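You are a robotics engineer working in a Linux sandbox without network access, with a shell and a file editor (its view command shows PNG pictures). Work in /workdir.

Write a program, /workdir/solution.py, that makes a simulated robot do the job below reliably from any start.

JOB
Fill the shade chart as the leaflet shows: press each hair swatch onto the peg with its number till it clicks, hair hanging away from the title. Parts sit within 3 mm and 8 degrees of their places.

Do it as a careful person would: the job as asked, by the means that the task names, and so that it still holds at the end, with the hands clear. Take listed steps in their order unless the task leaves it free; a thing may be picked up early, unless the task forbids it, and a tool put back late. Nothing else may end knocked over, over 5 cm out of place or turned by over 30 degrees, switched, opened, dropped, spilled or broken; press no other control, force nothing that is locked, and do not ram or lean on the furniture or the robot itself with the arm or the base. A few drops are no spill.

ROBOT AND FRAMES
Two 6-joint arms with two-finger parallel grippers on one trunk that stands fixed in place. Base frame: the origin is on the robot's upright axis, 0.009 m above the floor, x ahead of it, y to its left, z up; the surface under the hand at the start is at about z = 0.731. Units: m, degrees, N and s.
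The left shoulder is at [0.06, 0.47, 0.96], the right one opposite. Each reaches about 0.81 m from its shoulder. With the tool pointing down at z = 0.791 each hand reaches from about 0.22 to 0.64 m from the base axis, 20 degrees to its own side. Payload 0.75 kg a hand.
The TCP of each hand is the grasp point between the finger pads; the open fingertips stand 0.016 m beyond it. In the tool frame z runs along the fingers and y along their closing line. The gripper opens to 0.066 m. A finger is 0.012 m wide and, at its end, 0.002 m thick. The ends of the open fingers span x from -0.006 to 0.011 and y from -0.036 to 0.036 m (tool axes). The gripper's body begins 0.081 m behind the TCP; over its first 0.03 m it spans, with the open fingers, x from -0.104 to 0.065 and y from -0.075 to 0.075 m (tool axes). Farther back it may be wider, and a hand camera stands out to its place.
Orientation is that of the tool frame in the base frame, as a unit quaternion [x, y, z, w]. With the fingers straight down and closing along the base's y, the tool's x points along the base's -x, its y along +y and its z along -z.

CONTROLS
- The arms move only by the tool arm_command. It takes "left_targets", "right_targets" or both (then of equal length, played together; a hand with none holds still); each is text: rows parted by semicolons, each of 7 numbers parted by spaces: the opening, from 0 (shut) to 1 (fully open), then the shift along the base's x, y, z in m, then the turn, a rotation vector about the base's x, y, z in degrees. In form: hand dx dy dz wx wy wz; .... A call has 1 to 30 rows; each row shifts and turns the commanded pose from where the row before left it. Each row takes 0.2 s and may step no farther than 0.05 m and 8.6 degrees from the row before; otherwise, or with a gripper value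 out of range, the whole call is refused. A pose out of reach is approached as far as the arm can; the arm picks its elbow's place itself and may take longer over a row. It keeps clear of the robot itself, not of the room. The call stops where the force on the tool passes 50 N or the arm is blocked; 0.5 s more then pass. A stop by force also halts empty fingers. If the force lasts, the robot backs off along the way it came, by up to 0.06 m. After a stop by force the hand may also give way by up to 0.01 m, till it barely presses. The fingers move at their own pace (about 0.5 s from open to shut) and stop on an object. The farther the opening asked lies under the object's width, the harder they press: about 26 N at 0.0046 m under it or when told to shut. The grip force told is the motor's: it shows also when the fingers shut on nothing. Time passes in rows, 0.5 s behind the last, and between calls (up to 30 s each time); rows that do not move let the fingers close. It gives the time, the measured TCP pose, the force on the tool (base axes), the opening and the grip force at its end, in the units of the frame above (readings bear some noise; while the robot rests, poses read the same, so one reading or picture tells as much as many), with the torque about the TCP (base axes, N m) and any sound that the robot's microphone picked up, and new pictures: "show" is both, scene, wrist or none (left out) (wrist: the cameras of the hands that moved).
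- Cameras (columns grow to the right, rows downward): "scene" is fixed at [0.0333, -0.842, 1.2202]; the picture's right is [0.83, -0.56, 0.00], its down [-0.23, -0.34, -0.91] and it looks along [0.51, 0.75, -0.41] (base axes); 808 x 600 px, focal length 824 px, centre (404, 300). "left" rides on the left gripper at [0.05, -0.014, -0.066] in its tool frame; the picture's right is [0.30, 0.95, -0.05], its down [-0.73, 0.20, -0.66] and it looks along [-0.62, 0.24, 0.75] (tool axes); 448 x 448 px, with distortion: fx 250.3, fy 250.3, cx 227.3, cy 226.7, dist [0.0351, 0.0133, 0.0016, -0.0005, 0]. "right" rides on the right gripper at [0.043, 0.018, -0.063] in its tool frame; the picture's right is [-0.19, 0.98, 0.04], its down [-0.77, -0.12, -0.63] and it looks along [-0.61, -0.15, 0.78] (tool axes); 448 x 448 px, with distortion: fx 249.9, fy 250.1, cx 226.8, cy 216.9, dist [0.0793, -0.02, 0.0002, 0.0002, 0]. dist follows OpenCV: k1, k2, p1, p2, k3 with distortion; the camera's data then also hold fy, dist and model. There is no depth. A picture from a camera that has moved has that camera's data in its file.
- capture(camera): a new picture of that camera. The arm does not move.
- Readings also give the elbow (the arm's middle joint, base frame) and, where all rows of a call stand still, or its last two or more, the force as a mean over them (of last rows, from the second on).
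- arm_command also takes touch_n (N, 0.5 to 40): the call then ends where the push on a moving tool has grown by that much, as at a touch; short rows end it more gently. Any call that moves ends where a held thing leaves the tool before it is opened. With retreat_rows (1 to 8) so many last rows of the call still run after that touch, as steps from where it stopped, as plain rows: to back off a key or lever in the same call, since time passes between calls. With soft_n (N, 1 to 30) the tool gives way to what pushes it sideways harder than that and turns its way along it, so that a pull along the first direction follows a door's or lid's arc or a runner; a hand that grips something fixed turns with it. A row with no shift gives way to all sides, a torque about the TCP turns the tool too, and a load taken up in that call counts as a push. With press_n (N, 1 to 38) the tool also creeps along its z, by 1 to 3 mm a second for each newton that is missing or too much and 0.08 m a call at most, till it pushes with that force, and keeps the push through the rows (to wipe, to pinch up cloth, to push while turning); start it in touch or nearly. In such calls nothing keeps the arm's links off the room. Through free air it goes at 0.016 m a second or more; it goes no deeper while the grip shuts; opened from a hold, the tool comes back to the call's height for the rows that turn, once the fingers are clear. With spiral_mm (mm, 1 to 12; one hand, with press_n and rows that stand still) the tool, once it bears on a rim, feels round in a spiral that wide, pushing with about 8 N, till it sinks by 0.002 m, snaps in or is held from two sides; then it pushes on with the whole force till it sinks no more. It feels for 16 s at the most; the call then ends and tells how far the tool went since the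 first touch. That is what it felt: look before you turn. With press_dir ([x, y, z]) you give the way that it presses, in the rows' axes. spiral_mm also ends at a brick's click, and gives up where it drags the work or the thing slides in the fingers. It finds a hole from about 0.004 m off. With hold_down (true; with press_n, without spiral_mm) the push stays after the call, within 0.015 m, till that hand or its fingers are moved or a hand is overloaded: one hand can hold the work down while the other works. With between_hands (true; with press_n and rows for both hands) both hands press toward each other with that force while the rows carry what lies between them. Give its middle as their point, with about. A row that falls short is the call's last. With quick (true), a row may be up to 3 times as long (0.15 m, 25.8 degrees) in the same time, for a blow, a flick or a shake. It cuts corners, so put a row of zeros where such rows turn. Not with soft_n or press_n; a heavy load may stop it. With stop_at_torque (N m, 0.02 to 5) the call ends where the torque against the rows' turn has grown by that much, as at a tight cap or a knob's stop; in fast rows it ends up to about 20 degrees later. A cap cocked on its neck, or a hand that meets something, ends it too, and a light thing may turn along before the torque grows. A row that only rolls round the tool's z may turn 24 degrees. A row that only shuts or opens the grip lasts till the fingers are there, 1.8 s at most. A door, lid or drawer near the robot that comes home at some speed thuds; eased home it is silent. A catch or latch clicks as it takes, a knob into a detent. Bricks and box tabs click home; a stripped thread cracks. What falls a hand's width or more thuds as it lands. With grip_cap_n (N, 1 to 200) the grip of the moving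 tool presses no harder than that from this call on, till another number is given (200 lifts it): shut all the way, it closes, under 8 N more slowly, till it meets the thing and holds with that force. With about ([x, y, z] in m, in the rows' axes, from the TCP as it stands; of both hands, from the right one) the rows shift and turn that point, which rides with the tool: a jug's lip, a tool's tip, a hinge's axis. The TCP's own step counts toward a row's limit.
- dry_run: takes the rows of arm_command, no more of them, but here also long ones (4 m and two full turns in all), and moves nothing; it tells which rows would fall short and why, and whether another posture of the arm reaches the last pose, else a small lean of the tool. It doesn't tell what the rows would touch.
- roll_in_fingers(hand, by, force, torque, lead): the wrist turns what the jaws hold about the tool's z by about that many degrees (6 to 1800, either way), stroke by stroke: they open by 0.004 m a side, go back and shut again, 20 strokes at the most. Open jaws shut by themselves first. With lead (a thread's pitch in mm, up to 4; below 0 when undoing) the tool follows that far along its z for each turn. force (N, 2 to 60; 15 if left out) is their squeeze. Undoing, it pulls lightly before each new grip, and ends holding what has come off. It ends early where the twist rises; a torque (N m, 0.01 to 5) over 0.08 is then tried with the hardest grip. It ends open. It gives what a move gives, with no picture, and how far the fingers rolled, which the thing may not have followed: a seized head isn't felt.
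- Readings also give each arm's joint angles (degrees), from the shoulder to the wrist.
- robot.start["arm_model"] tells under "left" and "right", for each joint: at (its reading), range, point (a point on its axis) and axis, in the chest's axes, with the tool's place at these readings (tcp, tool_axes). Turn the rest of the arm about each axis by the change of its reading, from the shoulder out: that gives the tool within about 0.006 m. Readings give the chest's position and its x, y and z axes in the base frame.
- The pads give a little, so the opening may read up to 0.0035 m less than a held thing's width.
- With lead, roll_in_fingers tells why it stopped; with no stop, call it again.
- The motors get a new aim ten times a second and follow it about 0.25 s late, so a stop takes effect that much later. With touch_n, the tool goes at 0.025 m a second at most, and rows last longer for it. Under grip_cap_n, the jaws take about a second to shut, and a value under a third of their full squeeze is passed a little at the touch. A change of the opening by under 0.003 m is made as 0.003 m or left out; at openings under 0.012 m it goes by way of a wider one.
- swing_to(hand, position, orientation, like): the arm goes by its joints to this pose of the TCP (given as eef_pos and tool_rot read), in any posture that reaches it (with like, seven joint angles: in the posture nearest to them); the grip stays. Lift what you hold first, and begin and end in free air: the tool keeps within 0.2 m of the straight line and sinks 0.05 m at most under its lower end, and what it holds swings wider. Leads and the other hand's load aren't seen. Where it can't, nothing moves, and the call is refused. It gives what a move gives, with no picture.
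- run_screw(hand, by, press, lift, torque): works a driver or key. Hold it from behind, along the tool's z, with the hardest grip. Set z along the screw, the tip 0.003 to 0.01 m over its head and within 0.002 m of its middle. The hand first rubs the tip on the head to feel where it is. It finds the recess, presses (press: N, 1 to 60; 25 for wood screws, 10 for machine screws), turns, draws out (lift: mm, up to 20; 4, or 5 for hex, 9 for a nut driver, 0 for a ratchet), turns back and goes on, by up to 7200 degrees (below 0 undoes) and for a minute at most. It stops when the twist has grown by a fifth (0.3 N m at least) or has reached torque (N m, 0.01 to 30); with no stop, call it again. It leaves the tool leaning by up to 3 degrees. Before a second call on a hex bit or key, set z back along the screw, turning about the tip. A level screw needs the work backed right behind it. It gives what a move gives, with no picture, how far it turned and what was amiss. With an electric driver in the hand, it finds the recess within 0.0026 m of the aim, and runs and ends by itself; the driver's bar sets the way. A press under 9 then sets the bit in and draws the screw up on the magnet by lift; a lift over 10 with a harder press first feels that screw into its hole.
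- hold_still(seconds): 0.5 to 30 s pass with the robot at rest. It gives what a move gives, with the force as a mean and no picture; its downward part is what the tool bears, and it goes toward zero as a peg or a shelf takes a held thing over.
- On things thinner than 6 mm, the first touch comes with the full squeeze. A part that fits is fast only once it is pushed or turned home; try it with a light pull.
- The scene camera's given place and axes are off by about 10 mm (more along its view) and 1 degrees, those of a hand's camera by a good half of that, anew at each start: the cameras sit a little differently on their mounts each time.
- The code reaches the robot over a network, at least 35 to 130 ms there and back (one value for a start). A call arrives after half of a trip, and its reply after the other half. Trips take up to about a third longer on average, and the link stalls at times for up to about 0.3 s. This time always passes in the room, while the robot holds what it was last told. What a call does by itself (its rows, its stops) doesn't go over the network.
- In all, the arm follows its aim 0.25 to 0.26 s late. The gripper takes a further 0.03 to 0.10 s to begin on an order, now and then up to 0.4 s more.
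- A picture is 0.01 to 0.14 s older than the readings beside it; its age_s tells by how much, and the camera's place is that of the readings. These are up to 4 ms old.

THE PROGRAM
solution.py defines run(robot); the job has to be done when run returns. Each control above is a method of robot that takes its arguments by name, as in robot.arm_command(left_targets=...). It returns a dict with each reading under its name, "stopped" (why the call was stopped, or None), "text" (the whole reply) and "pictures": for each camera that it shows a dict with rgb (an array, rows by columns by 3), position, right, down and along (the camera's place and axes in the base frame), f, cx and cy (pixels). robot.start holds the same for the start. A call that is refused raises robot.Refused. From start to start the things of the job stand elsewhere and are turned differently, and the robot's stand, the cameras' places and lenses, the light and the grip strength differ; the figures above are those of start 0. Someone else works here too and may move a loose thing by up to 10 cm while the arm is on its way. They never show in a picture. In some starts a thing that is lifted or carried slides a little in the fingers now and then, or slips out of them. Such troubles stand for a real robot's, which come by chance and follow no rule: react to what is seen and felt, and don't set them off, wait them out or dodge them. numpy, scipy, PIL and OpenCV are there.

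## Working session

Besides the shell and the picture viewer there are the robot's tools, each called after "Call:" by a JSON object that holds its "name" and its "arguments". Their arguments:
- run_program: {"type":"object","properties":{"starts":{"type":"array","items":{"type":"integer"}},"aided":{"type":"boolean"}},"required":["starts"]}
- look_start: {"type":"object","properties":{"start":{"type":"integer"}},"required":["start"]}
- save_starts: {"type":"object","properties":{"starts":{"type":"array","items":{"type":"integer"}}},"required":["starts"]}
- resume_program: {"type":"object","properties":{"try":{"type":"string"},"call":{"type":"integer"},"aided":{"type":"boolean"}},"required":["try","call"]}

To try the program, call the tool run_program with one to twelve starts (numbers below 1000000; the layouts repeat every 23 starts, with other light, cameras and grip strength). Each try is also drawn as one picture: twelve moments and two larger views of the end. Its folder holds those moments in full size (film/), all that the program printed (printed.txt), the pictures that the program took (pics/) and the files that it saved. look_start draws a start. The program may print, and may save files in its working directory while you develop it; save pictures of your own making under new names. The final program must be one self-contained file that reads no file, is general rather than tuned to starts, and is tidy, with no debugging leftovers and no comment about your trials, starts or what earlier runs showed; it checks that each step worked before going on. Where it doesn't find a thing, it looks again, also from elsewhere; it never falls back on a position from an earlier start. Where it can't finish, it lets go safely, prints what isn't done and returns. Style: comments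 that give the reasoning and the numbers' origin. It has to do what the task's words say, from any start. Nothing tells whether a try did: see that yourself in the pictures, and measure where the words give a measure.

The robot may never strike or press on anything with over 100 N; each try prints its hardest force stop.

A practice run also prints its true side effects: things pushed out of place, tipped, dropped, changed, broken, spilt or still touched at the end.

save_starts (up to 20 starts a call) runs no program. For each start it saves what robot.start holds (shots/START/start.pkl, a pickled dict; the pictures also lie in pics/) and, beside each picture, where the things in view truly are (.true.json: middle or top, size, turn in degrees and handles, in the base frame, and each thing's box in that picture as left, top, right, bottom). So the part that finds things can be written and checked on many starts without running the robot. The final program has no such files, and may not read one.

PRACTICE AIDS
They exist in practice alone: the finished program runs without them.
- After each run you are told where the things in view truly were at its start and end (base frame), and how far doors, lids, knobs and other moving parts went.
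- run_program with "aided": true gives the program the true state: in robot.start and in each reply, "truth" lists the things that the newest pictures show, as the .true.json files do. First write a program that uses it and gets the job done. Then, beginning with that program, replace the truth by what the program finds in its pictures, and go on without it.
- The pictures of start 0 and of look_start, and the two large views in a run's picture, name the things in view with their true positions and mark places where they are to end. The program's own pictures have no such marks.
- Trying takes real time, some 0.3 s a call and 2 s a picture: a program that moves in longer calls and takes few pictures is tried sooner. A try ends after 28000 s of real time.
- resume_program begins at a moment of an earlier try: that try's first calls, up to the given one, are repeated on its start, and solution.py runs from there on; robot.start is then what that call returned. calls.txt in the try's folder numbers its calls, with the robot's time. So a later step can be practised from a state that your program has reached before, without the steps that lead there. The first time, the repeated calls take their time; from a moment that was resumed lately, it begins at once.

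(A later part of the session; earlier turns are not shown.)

View /workdir/v/w.png

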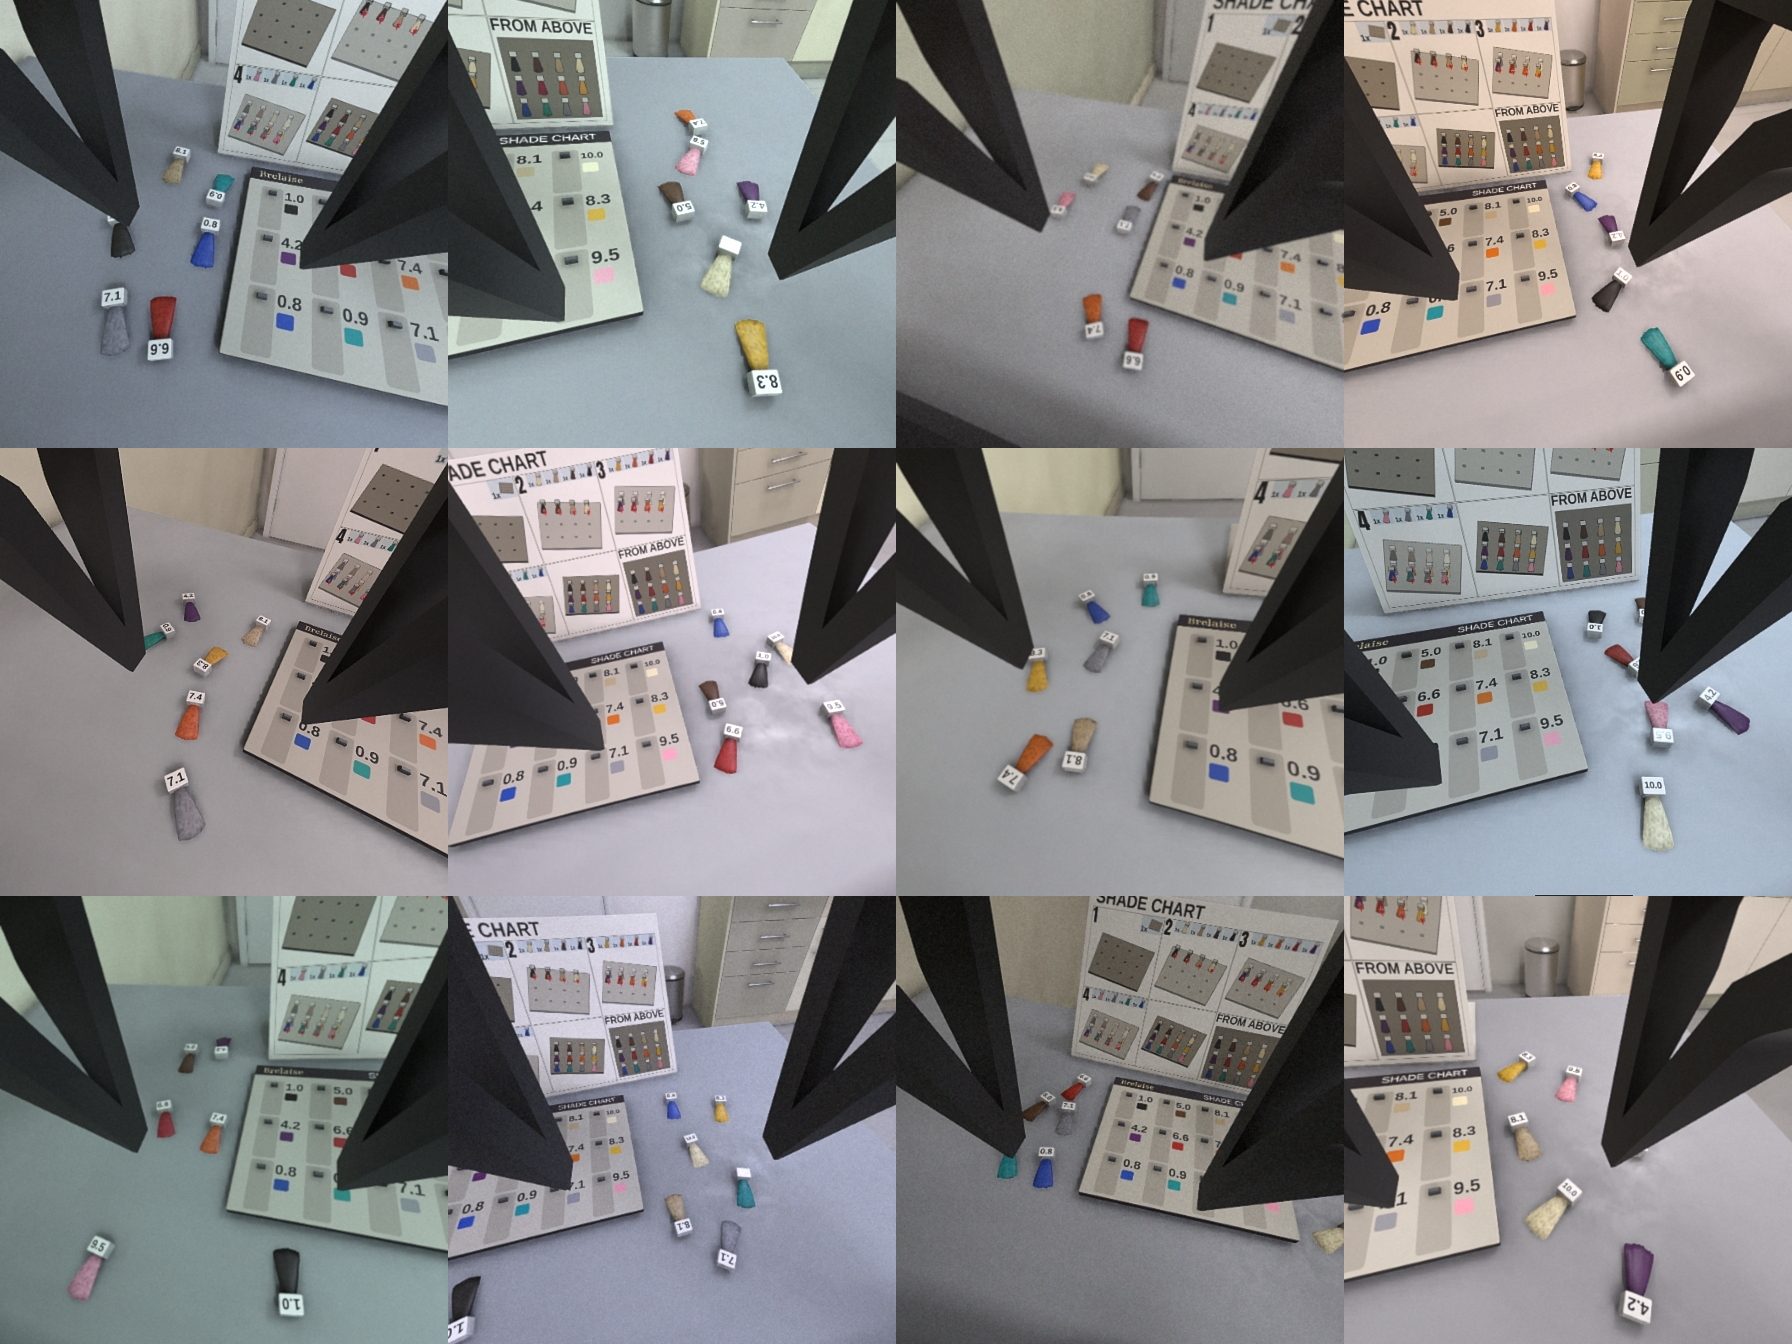

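```bash
cd /workdir && mkdir -p dev && cat > dev/x0.py <<'E'
import numpy as np, pickle, time
from scipy.spatial.transform import Rotation as Rot
np.set_printoptions(precision=4,suppress=True,linewidth=200)
DOWN=np.diag([-1.,1,-1])
def pose(yaw=0,pitch=0,roll=0):
    return Rot.from_euler('ZYX',[yaw,-pitch,roll],degrees=True).as_matrix()@DOWN
class X:
    def __init__(s,robot):
        s.r=robot; s.last=robot.start; s.log=[('start',robot.start)]
        s.g={'left':1.,'right':1.}
        s.cp={h:np.array(s.last[h+'_eef_pos']) for h in s.g}
        s.cR={h:Rot.from_quat(s.last[h+'_tool_rot']).as_matrix() for h in s.g}
    def p(s,h): return np.array(s.last[h+'_eef_pos'])
    def R(s,h): return Rot.from_quat(s.last[h+'_tool_rot']).as_matrix()
    def rows(s,h,rows,tag='',**k):
        t='; '.join(' '.join('%.5f'%v for v in r) for r in rows)
        s.last=s.r.arm_command(**{h+'_targets':t},**k)
        for r in rows:
            s.cp[h]=s.cp[h]+np.array(r[1:4]); s.cR[h]=Rot.from_rotvec(r[4:7],degrees=True).as_matrix()@s.cR[h]
        s.g[h]=rows[-1][0]
        s.log.append((tag,s.last)); s.say(h,tag); return s.last
    def say(s,h,tag):
        l=s.last
        print(len(s.log)-1,tag,h[0],'t',l['time_s'],'p',s.p(h),'p-c',(s.p(h)-s.cp[h])*1000,'r-c',Rot.from_matrix(s.R(h)@s.cR[h].T).as_rotvec(degrees=True).round(2),'F',l[h+'_wrist_force'],'w',l[h+'_grip_width'],l[h+'_finger_force'],l['stopped'],[x for x in l['text'].split('\n') if not x.startswith(('left_','right_','chest','time_s'))])
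    def step(s,h,d,w=(0,0,0),g=None,v=.04,n=1,hold=0,**k):
        d=np.array(d,float);w=np.array(w,float);g=s.g[h] if g is None else g
        n=int(max(n,np.ceil(np.linalg.norm(d)/v),np.ceil(np.linalg.norm(w)/8)))
        return s.rows(h,[[g,*(d/n),*(w/n)]]*n+[[g,0,0,0,0,0,0]]*hold,**k)
    def go(s,h,p,R,**k):
        s.cp[h]=s.p(h); s.cR[h]=s.R(h)
        return s.step(h,np.array(p)-s.p(h),Rot.from_matrix(R@s.R(h).T).as_rotvec(degrees=True),**k)
    def save(s): pickle.dump([(t,dict(l)) for t,l in s.log],open('log.pkl','wb'))
E
cat > dev/e1.py <<'E'
def run(robot):
    x=X(robot); h='right'
    print([a for a in dir(robot)])
    print(robot.start.get('truth'))
    try:
        for i in range(3): x.step(h,(0,0,0),tag='zero')
        print(x.last['text']); print(list(x.last.keys()))
        x.go(h,(.45,-.15,.90),pose(),tag='go',show='both')
        for i in range(2): x.step(h,(0,0,0),tag='zero')
        for ax in range(3):
            for sg in (1,-1):
                for i in range(5):
                    d=np.zeros(3);d[ax]=sg*.001
                    x.step(h,d,tag='small%d%+d'%(ax,sg))
        for p,R in [((.45,-.08,.88),pose(-10,-10)),((.42,-.05,.84),pose(-10,-10)),((.50,-.15,.84),pose(0,-10)),((.56,-.16,.80),pose(0,0)),((.46,-.17,.78),pose(0,0)),((.46,-.17,.78),pose(90,0)),((.46,-.17,.80),pose(60,20)),((.50,-.20,.86),pose(-60,0))]:
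            x.go(h,p,R,tag='go'); x.go(h,p,R,tag='view',show='both')
        x.go(h,(.4,-.3,.85),pose(),tag='go')
        for g in (1,.7,.5,.35,.2,0): x.step(h,(0,0,0),g=g,n=3,tag='grip',show='wrist')
        c=robot.capture(camera='right'); print(c['text'], list(c.keys()))
        for t in ['1 0.2 0.2 -0.08 0 0 0','1 0.2 0.3 -0.08 0 -30 0','1 0 0 0 0 0 180','1 0 0 0 0 0 -180','1 0.33 -0.02 -0.09 0 -35 0']:
            print(t,robot.dry_run(right_targets=t)['text'])
    finally: x.save()
E
cat dev/x0.py dev/e1.py > solution.py
```

```text
(no output)
```

Call:
{"name": "run_program", "arguments": {"starts": [0], "aided": true}}

```text
start 0: the program ran to its end; ended at 58 s after 65 calls; force stops 0; side effects: none; picture: runs/002_start0/film.png
truly, at the start (base frame, m): hair swatch middle [0.73, -0.325, 0.739], turned -100.0 degrees; hair swatch middle [0.631, -0.328, 0.739], turned -94.0 degrees; hair swatch middle [0.654, 0.241, 0.739], turned 123.0 degrees; hair swatch middle [0.557, 0.213, 0.739], turned 71.0 degrees; hair swatch middle [0.611, 0.136, 0.739], turned 58.0 degrees; hair swatch middle [0.355, -0.357, 0.739], turned -75.0 degrees; hair swatch middle [0.526, 0.117, 0.739], turned -72.0 degrees; hair swatch middle [0.431, 0.134, 0.739], turned -65.0 degrees; hair swatch middle [0.53, -0.284, 0.739], turned -68.0 degrees; hair swatch middle [0.31, -0.207, 0.739], turned -114.0 degrees; hair swatch middle [0.465, -0.429, 0.739], turned -101.0 degrees; hair swatch middle [0.344, 0.141, 0.739], turned 117.0 degrees; shade chart middle [0.532, -0.084, 0.742], turned -90.0 degrees
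truly, at the end (base frame, m): hair swatch middle [0.73, -0.325, 0.739], turned -100.0 degrees; hair swatch middle [0.631, -0.328, 0.739], turned -94.0 degrees; hair swatch middle [0.654, 0.241, 0.739], turned 123.0 degrees; hair swatch middle [0.557, 0.213, 0.739], turned 71.0 degrees; hair swatch middle [0.611, 0.136, 0.739], turned 58.0 degrees; hair swatch middle [0.355, -0.357, 0.739], turned -75.0 degrees; hair swatch middle [0.526, 0.117, 0.739], turned -72.0 degrees; hair swatch middle [0.431, 0.134, 0.739], turned -65.0 degrees; hair swatch middle [0.53, -0.284, 0.739], turned -68.0 degrees; hair swatch middle [0.31, -0.207, 0.739], turned -114.0 degrees; hair swatch middle [0.465, -0.429, 0.739], turned -101.0 degrees; hair swatch middle [0.344, 0.141, 0.739], turned 117.0 degrees; shade chart middle [0.532, -0.084, 0.742], turned -90.0 degrees
 joints allow a turn about the tool's z of: [80.0, -260.0]"]
52 view r t 48.0 p [ 0.501  -0.1987  0.857 ] p-c [ 1.   1.3 -3. ] r-c [-0.64  0.5  -0.51] F [6.6, 4.2, 1.5] w 0.0659 0.1 None ["right joints allow a turn about the tool's z of: [80.0, -260.0]"]
53 go r t 50.3 p [ 0.3993 -0.3023  0.8491] p-c [-0.7 -2.3 -0.9] r-c [ 0.69  2.06 -0.46] F [8.4, 4.1, -3.7] w 0.0659 0.0 None ["right joints allow a turn about the tool's z of: [150.0, -200.0]"]
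54 grip r t 51.5 p [ 0.3991 -0.3026  0.849 ] p-c [-0.9 -2.6 -1. ] r-c [ 0.69  1.95 -0.34] F [9.1, 4.4, -3.8] w 0.0659 0.1 None ["right joints allow a turn about the tool's z of: [150.0, -200.0]"]
55 grip r t 52.8 p [ 0.3991 -0.3026  0.849 ] p-c [-0.9 -2.6 -1. ] r-c [ 0.69  1.95 -0.34] F [7.2, 2.6, -3.7] w 0.046 0.0 None ["right joints allow a turn about the tool's z of: [150.0, -200.0]"]
56 grip r t 54.2 p [ 0.3991 -0.3026  0.849 ] p-c [-0.9 -2.6 -1. ] r-c [ 0.69  1.95 -0.34] F [5.8, 2.9, -2.7] w 0.0331 0.0 None ["right joints allow a turn about the tool's z of: [150.0, -200.0]"]
57 grip r t 55.5 p [ 0.3992 -0.3027  0.849 ] p-c [-0.8 -2.7 -1. ] r-c [ 0.69  1.95 -0.34] F [6.1, 3.3, -3.6] w 0.023 0.1 None ["right joints allow a turn about the tool's z of: [150.0, -200.0]"]
58 grip r t 56.9 p [ 0.3992 -0.3027  0.849 ] p-c [-0.8 -2.7 -1. ] r-c [ 0.69  1.95 -0.34] F [6.1, 2.6, -3.6] w 0.0129 0.1 None ["right joints allow a turn about the tool's z of: [150.0, -200.0]"]
59 grip r t 58.2 p [ 0.3992 -0.3027  0.849 ] p-c [-0.8 -2.7 -1. ] r-c [ 0.69  1.95 -0.34] F [5.4, 2.5, -4.1] w 0.0 20.9 None ["right joints allow a turn about the tool's z of: [150.0, -200.0]"]
taken ['stopped', 'text', 'taken', 'truth', 'pictures']
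1 0.2 0.2 -0.08 0 0 0 right hand would fall short: row 1 (row 1: joint 2 at its end (1 is at the shoulder); short by 0.054 m and 0.0 degrees; no clear posture reaches the last pose from here; it does with the tool turned by [21.0, -21.0, -1.0] degrees about the base axes)
1 0.2 0.3 -0.08 0 -30 0 right hand would fall short: row 1 (row 1: joint 2 at its end (1 is at the shoulder); short by 0.052 m and 4.0 degrees; no clear posture reaches the last pose from here; it does with the tool turned by [19.0, -21.0, 10.0] degrees about the base axes)
1 0 0 0 0 0 180 every row is in reach
1 0 0 0 0 0 -180 right hand would fall short: row 1 (row 1: joint 6 at its end (1 is at the shoulder); short by 0.002 m and 32.0 degrees; another posture of the arm reaches the last pose)
1 0.33 -0.02 -0.09 0 -35 0 every row is in reach
```

```bash
cd /workdir; ls runs/002_start0 runs/002_start0/pics | head -40; sed 's/\["right joints allow.*//' runs/002_start0/printed.txt | cut -c1-420 | head -78
```

```text
runs/002_start0:
calls.txt
film
film.png
log.pkl
pics
printed.txt
solution.py

runs/002_start0/pics:
000_left.json
000_left.png
000_right.json
000_right.png
000_scene.json
000_scene.png
004_right.json
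004_right.png
004_scene.json
004_scene.png
042_right.json
042_right.png
042_scene.json
042_scene.png
044_right.json
044_right.png
044_scene.json
044_scene.png
046_right.json
046_right.png
046_scene.json
046_scene.png
048_right.json
048_right.png
048_scene.json
048_scene.png
050_right.json
050_right.png
050_scene.json
050_scene.png
['Refused', '__class__', '__copy__', '__deepcopy__', '__delattr__', '__dict__', '__dir__', '__doc__', '__eq__', '__firstlineno__', '__format__', '__ge__', '__getattr__', '__getattribute__', '__getstate__', '__gt__', '__hash__', '__init__', '__init_subclass__', '__le__', '__lt__', '__module__', '__ne__', '__new__', '__reduce__', '__reduce_ex__', '__repr__', '__setattr__', '__sizeof__', '__static_attributes__', '__str_
[{'name': 'hair swatch', 'centre': [0.73, -0.325, 0.739], 'size': [0.029, 0.063, 0.016], 'yaw': -100.0, 'tilt': 0, 'foot_top_z': [0.731, 0.747]}, {'name': 'hair swatch', 'centre': [0.631, -0.328, 0.739], 'size': [0.029, 0.063, 0.016], 'yaw': -94.0, 'tilt': 0, 'foot_top_z': [0.731, 0.747]}, {'name': 'hair swatch', 'centre': [0.654, 0.241, 0.739], 'size': [0.029, 0.063, 0.016], 'yaw': 123.0, 'tilt': 0, 'foot_top_z': [0
1 zero r t 0.8 p [ 0.3106 -0.1686  1.0709] p-c [0.1 0.1 0. ] r-c [0. 0. 0.] F [-0.5, -1.0, -2.2] w 0.0659 0.0 None 
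2 zero r t 1.5 p [ 0.3106 -0.1686  1.0709] p-c [0.1 0.1 0. ] r-c [0. 0. 0.] F [-0.3, -0.6, -2.3] w 0.0659 0.0 None 
3 zero r t 2.3 p [ 0.3106 -0.1686  1.0709] p-c [0.1 0.1 0. ] r-c [0. 0. 0.] F [-0.6, -0.5, -2.2] w 0.0659 0.1 None 
time_s: 2.3
left_eef_pos: [0.3851, 0.1588, 0.9762]
left_tool_rot: [0.003, 1.0, 0.006, -0.005]
left_wrist_force: [-3.5, 4.3, -2.6]
left_mean force: [-3.97, 3.99, -2.23]
left_moment: [-0.26, -0.13, 0.0]
left_grip_width: 0.0659
left_finger_force: 0.1
left_joint angles: [43.7, 19.7, 0.0, 79.2, 0.0, 82.0, 43.4]
left_elbow: [0.1739, 0.3612, 1.2221]
right_eef_pos: [0.3106, -0.1686, 1.0709]
right_tool_rot: [-0.002, 1.0, -0.004, -0.004]
right_wrist_force: [-0.6, -0.5, -2.2]
right_mean force: [-0.42, -0.68, -1.36]
right_moment: [0.11, -0.18, -0.03]
right_grip_width: 0.0659
right_finger_force: 0.1
right_joint angles: [50.2, 7.0, 0.0, 79.2, 0.1, 94.6, 49.9]
right_elbow: [0.121, -0.397, 1.2509]
right joints allow a turn about the tool's z of: [120.0, -220.0]
chest position: [-0.0, 0.0001, 0.9601]
chest axes: [[1.0, 0.0, 0.0], [0.0, 1.0, 0.0], [0.0, 0.0, 1.0]]
['stopped', 'text', 'time_s', 'left_eef_pos', 'left_tool_rot', 'left_wrist_force', 'left_mean force', 'left_moment', 'left_grip_width', 'left_finger_force', 'left_joint angles', 'left_elbow', 'right_eef_pos', 'right_tool_rot', 'right_wrist_force', 'right_mean force', 'right_moment', 'right_grip_width', 'right_finger_force', 'right_joint angles', 'right_elbow', "right joints allow a turn about the tool's z of", 'chest
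4 go r t 4.1 p [ 0.4461 -0.151   0.8987] p-c [-3.9 -1.  -1.3] r-c [-0.23  0.57  0.11] F [-6.4, -4.1, 1.0] w 0.0659 0.0 None 
5 zero r t 4.9 p [ 0.4477 -0.1497  0.8988] p-c [-2.3  0.3 -1.2] r-c [0.11 0.23 0.11] F [1.7, 2.8, 2.6] w 0.0659 0.0 None 
6 zero r t 5.6 p [ 0.4477 -0.1497  0.8988] p-c [-2.3  0.3 -1.2] r-c [0.11 0.23 0.11] F [2.6, 2.4, 1.8] w 0.0659 0.0 None 
7 small0+1 r t 6.4 p [ 0.4477 -0.1497  0.8988] p-c [-3.3  0.3 -1.2] r-c [0.11 0.23 0.11] F [-1.7, -0.7, 0.8] w 0.0659 0.0 None 
8 small0+1 r t 7.2 p [ 0.4478 -0.1497  0.8988] p-c [-4.2  0.3 -1.2] r-c [0.11 0.11 0.23] F [-9.3, -6.6, -0.3] w 0.0659 0.2 None 
9 small0+1 r t 8.0 p [ 0.4488 -0.1507  0.8985] p-c [-4.2 -0.7 -1.5] r-c [0.11 0.23 0.23] F [-8.7, -6.6, -0.6] w 0.0659 0.0 None 
10 small0+1 r t 8.7 p [ 0.4504 -0.1501  0.8993] p-c [-3.6 -0.1 -0.7] r-c [ 0.34 -0.    0.23] F [-8.5, -7.2, -0.7] w 0.0659 0.1 None 
11 small0+1 r t 9.5 p [ 0.4506 -0.1504  0.8993] p-c [-4.4 -0.4 -0.7] r-c [ 0.34 -0.    0.23] F [-6.7, -5.5, 0.4] w 0.0659 0.0 None 
12 small0-1 r t 10.2 p [ 0.4506 -0.1504  0.8993] p-c [-3.4 -0.4 -0.7] r-c [ 0.34 -0.    0.23] F [0.1, 0.3, 1.4] w 0.0659 0.1 None 
13 small0-1 r t 11.0 p [ 0.4506 -0.1504  0.8993] p-c [-2.4 -0.4 -0.7] r-c [ 0.34 -0.    0.23] F [1.7, 1.9, 2.1] w 0.0659 0.1 None 
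14 small0-1 r t 11.7 p [ 0.4497 -0.1513  0.8979] p-c [-2.3 -1.3 -2.1] r-c [0.11 0.23 0.23] F [5.3, 4.1, 1.3] w 0.0659 0.0 None 
15 small0-1 r t 12.5 p [ 0.4489 -0.1519  0.8967] p-c [-2.1 -1.9 -3.3] r-c [0.   0.34 0.23] F [6.0, 4.4, 1.2] w 0.0659 0.1 None 
16 small0-1 r t 13.2 p [ 0.448  -0.1526  0.8949] p-c [-2.  -2.6 -5.1] r-c [-0.11  0.46  0.23] F [7.9, 6.2, 0.5] w 0.0659 0.0 None 
17 small1+1 r t 14.0 p [ 0.4478 -0.1524  0.8948] p-c [-2.2 -3.4 -5.2] r-c [-0.11  0.46  0.11] F [-1.6, -3.0, -2.3] w 0.0659 0.1 None 
18 small1+1 r t 14.7 p [ 0.4482 -0.1516  0.8953] p-c [-1.8 -3.6 -4.7] r-c [-0.11  0.46  0.11] F [-5.0, -5.2, -3.6] w 0.0659 0.2 None 
19 small1+1 r t 15.5 p [ 0.4482 -0.1512  0.8956] p-c [-1.8 -4.2 -4.4] r-c [0.   0.46 0.11] F [-4.8, -5.9, -2.4] w 0.0659 0.1 None 
20 small1+1 r t 16.2 p [ 0.4483 -0.1503  0.8967] p-c [-1.7 -4.3 -3.3] r-c [0.11 0.23 0.11] F [-7.2, -6.8, -1.3] w 0.0659 0.0 None 
21 small1+1 r t 17.0 p [ 0.4489 -0.1487  0.8986] p-c [-1.1 -3.7 -1.4] r-c [0.23 0.11 0.11] F [-8.4, -6.6, -0.4] w 0.0659 0.1 None 
22 small1-1 r t 17.7 p [ 0.4489 -0.1488  0.8986] p-c [-1.1 -2.8 -1.4] r-c [0.23 0.11 0.11] F [0.3, 0.6, 1.3] w 0.0659 0.0 None 
23 small1-1 r t 18.5 p [ 0.4489 -0.1487  0.8986] p-c [-1.1 -1.7 -1.4] r-c [0.23 0.11 0.11] F [-0.6, -0.5, 1.1] w 0.0659 0.1 None 
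24 small1-1 r t 19.2 p [ 0.4489 -0.1487  0.8986] p-c [-1.1 -0.7 -1.4] r-c [0.23 0.11 0.11] F [3.0, 3.3, 2.2] w 0.0659 0.1 None 
25 small1-1 r t 20.0 p [ 0.4476 -0.1497  0.8971] p-c [-2.4 -0.7 -2.9] r-c [0.   0.34 0.11] F [5.5, 4.8, 1.5] w 0.0659 0.1 None 
26 small1-1 r t 20.7 p [ 0.4474 -0.1498  0.8966] p-c [-2.6  0.2 -3.4] r-c [0.   0.34 0.23] F [5.5, 3.3, 1.7] w 0.0659 0.0 None 
27 small2+1 r t 21.5 p [ 0.4476 -0.1499  0.8965] p-c [-2.4  0.1 -4.5] r-c [0.   0.34 0.23] F [4.5, 4.5, 1.0] w 0.0659 0.0 None 
28 small2+1 r t 22.2 p [ 0.4476 -0.1499  0.8965] p-c [-2.4  0.1 -5.5] r-c [0.   0.34 0.23] F [4.5, 3.6, -1.6] w 0.0659 0.0 None 
29 small2+1 r t 23.0 p [ 0.4474 -0.15    0.8965] p-c [-2.6  0.  -6.5] r-c [0.   0.34 0.23] F [2.1, 2.2, -2.6] w 0.0659 0.0 None 
30 small2+1 r t 23.7 p [ 0.4471 -0.1503  0.8965] p-c [-2.9 -0.3 -7.5] r-c [-0.11  0.34  0.11] F [1.6, 3.4, -0.7] w 0.0659 0.1 None 
31 small2+1 r t 24.4 p [ 0.4469 -0.1505  0.8967] p-c [-3.1 -0.5 -8.3] r-c [-0.23  0.46  0.11] F [4.7, 3.4, -1.9] w 0.0659 0.1 None 
32 small2-1 r t 25.2 p [ 0.4469 -0.1505  0.8967] p-c [-3.1 -0.5 -7.3] r-c [-0.23  0.46  0.11] F [2.1, 0.9, -2.1] w 0.0659 0.1 None 
33 small2-1 r t 25.9 p [ 0.4468 -0.1505  0.8967] p-c [-3.2 -0.5 -6.3] r-c [-0.23  0.46  0.23] F [4.1, 2.5, -0.5] w 0.0659 0.1 None 
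34 small2-1 r t 26.7 p [ 0.4468 -0.1505  0.8967] p-c [-3.2 -0.5 -5.3] r-c [-0.23  0.46  0.23] F [4.6, 3.5, 0.2] w 0.0659 0.1 None 
35 small2-1 r t 27.4 p [ 0.4471 -0.1502  0.8967] p-c [-2.9 -0.2 -4.3] r-c [-0.11  0.34  0.23] F [5.3, 4.0, 0.4] w 0.0659 0.0 None 
36 small2-1 r t 28.2 p [ 0.4474 -0.15    0.8967] p-c [-2.6  0.  -3.3] r-c [0.   0.34 0.23] F [3.7, 4.1, 1.6] w 0.0659 0.0 None 
37 go r t 29.1 p [ 0.4513 -0.0823  0.8814] p-c [ 1.3 -2.3  1.4] r-c [-0.24 -0.65 -0.  ] F [-12.3, -10.1, -0.4] w 0.0659 0.1 None 
38 view r t 29.9 p [ 0.4504 -0.0795  0.8807] p-c [0.4 0.5 0.7] r-c [-0.08  0.26 -0.36] F [-7.4, -7.4, 0.2] w 0.0659 0.2 None 
39 go r t 30.9 p [ 0.4193 -0.0491  0.8429] p-c [-0.7  0.9  2.9] r-c [ 0.43 -0.02  0.41] F [1.5, 1.3, 3.6] w 0.0659 0.1 None 
40 view r t 31.6 p [ 0.4199 -0.0495  0.8403] p-c [-0.1  0.5  0.3] r-c [ 0.04 -0.22  0.09] F [-0.1, -0.1, 3.3] w 0.0659 0.0 None 
41 go r t 33.1 p [ 0.4982 -0.1537  0.8324] p-c [-1.8 -3.7 -7.6] r-c [-0.19  0.55 -0.9 ] F [-11.8, -7.3, 0.4] w 0.0659 0.1 None 
42 view r t 33.9 p [ 0.5011 -0.1504  0.8429] p-c [ 1.1 -0.4  2.9] r-c [ 0.21  0.21 -0.25] F [-13.6, -9.2, 0.6] w 0.0659 0.1 None 
43 go r t 34.8 p [ 0.555  -0.1583  0.7991] p-c [-5.   1.7 -0.9] r-c [-0.34  0.34  0.34] F [-14.0, -9.3, 2.1] w 0.0659 0.1 None 
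44 view r t 35.6 p [ 0.5611 -0.1569  0.8001] p-c [1.1 3.1 0.1] r-c [-0.11 -0.46  0.34] F [-16.0, -9.9, 1.9] w 0.0659 0.0 None 
45 go r t 36.7 p [ 0.4609 -0.1749  0.7719] p-c [ 0.9 -4.9 -8.1] r-c [-0.46  0.8   0.23] F [11.1, 7.4, -5.0] w 0.0659 0.0 None 
46 view r t 37.5 p [ 0.4608 -0.1713  0.7798] p-c [ 0.8 -1.3 -0.2] r-c [-0.    0.   -0.34] F [10.2, 7.6, -4.0] w 0.0659 0.1 None 
47 go r t 40.5 p [ 0.4586 -0.1658  0.7894] p-c [-1.4  4.2  9.4] r-c [1.22 2.35 0.16] F [-4.8, -4.2, -0.2] w 0.0659 0.0 None 
48 view r t 41.2 p [ 0.4636 -0.1706  0.7835] p-c [ 3.6 -0.6  3.5] r-c [ 0.49 -0.    0.16] F [3.1, 2.3, 2.4] w 0.0659 0.0 None 
49 go r t 42.8 p [ 0.4556 -0.1704  0.7881] p-c [ -4.4  -0.4 -11.9] r-c [-1.99  0.9   0.1 ] F [8.9, 6.5, -5.0] w 0.0659 0.0 None 
50 view r t 43.5 p [ 0.4606 -0.1704  0.7993] p-c [ 0.6 -0.4 -0.7] r-c [ 0.15 -0.08 -0.47] F [6.1, 4.5, -4.9] w 0.0659 0.1 None 
51 go r t 47.3 p [ 0.5031 -0.1989  0.8714] p-c [ 3.1  1.1 11.4] r-c [-2.56  0.15  0.92] F [-10.8, -5.9, -0.4] w 0.0659 0.1 None 
52 view r t 48.0 p [ 0.501  -0.1987  0.857 ] p-c [ 1.   1.3 -3. ] r-c [-0.64  0.5  -0.51] F [6.6, 4.2, 1.5] w 0.0659 0.1 None 
53 go r t 50.3 p [ 0.3993 -0.3023  0.8491] p-c [-0.7 -2.3 -0.9] r-c [ 0.69  2.06 -0.46] F [8.4, 4.1, -3.7] w 0.0659 0.0 None 
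```

```bash
cd /workdir && cat > dev/mont.py <<'E'
import sys,glob,cv2,numpy as np,os
def mont(ims,cols,out,labels=None):
    h=max(i.shape[0] for i in ims);w=max(i.shape[1] for i in ims)
    rows=(len(ims)+cols-1)//cols
    W=np.zeros((rows*h,cols*w,3),np.uint8)
    for k,i in enumerate(ims):
        if i.ndim==2:i=cv2.cvtColor(i,cv2.COLOR_GRAY2BGR)
        y,x=k//cols*h,k%cols*w
        W[y:y+i.shape[0],x:x+i.shape[1]]=i
        if labels:
            cv2.putText(W,labels[k],(x+3,y+14),0,.45,(0,0,0),3);cv2.putText(W,labels[k],(x+3,y+14),0,.45,(0,255,255),1)
    cv2.imwrite(out,W)
if __name__=='__main__':
    out,cols,sc=sys.argv[1],int(sys.argv[2]),float(sys.argv[3])
    fs=sys.argv[4:];ims=[]
    for f in fs:
        i=cv2.imread(f)
        if i.shape[:2]==(448,448): i=i[::-1,::-1].copy()
        ims.append(cv2.resize(i,None,fx=sc,fy=sc,interpolation=cv2.INTER_CUBIC if sc>1 else cv2.INTER_AREA))
    mont(ims,cols,out,[os.path.basename(f)[:-4] for f in fs])
E
python3 dev/mont.py v/m.png 4 1 runs/002_start0/pics/*right.png
```

```text
(no output)
```

View /workdir/v/m.png

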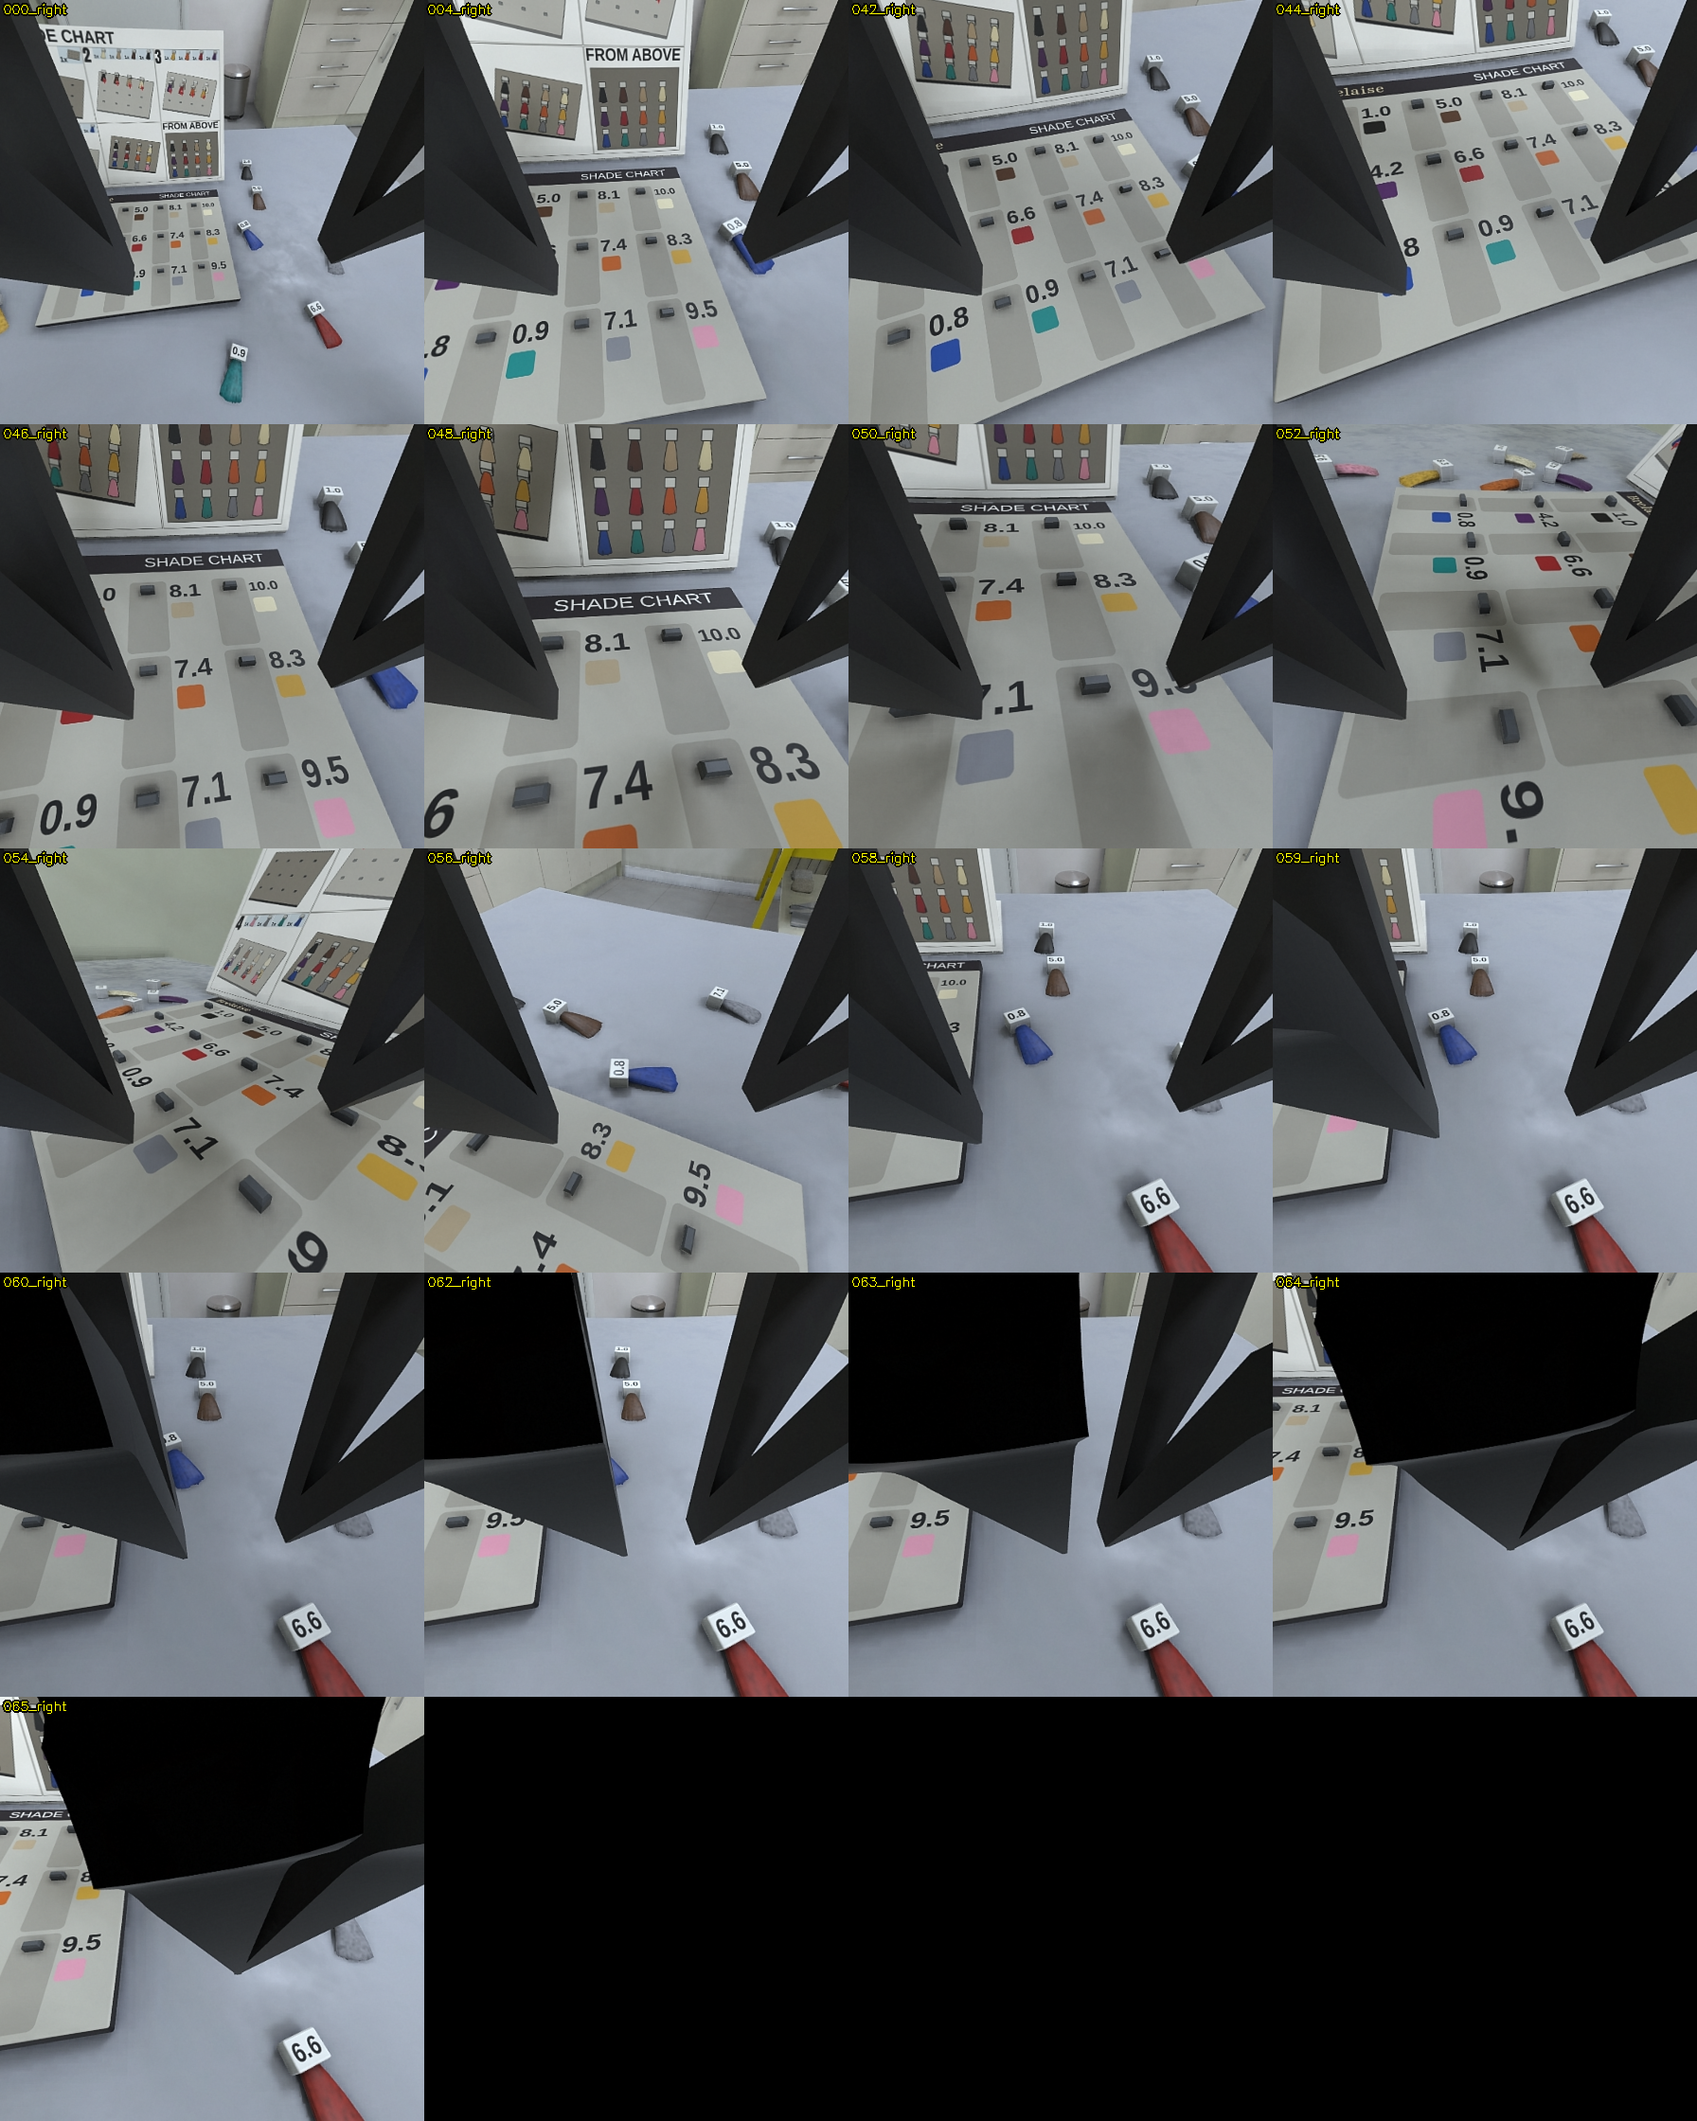

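```bash
cd /workdir && cat > dev/c0.py <<'E'
import pickle,numpy as np,cv2,sys
from scipy.spatial.transform import Rotation as Rot
from scipy.optimize import least_squares
sys.path.insert(0,'/workdir/dev')
from mont import mont
np.set_printoptions(precision=4,suppress=True,linewidth=200)
def KD(p): return np.array([[p['f'],0,p['cx']],[0,p.get('fy',p['f']),p['cy']],[0,0,1.]]),np.array(p.get('dist',np.zeros(5)),float)
def campose(p):
    R=np.stack([p['right'],p['down'],p['along']],1);u,_,v=np.linalg.svd(R);return u@v,np.array(p['position'])
def proj(p,P,R=None,t=None):
    if R is None:R,t=campose(p)
    K,D=KD(p);c=(np.asarray(P,float).reshape(-1,3)-t)@R
    return cv2.projectPoints(c,np.zeros(3),np.zeros(3),K,D)[0].reshape(np.shape(P)[:-1]+(2,))
E
cat > /tmp/a.py <<'E'
import sys;sys.path.insert(0,'/workdir/dev')
from c0 import *
L=pickle.load(open('/workdir/runs/002_start0/log.pkl','rb'))
ims=[]
for i in (38,40):
    p=L[i][1]['pictures']['right']
    u,v=np.meshgrid(np.arange(800),np.arange(700))
    P=np.stack([.532-(v-350)*.0005,-.084-(u-400)*.0005,0*u+.744],-1)
    m=proj(p,P).astype(np.float32)
    im=cv2.remap(p['rgb'],m[...,0],m[...,1],cv2.INTER_CUBIC)[...,::-1].copy()
    cv2.rectangle(im,(400-304,350-257),(400+304,350+257),(0,255,0))
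    ims.append(im)
mont(ims,2,'/workdir/v/m.png')
E
python3 /tmp/a.py
```

```text
(no output)
```

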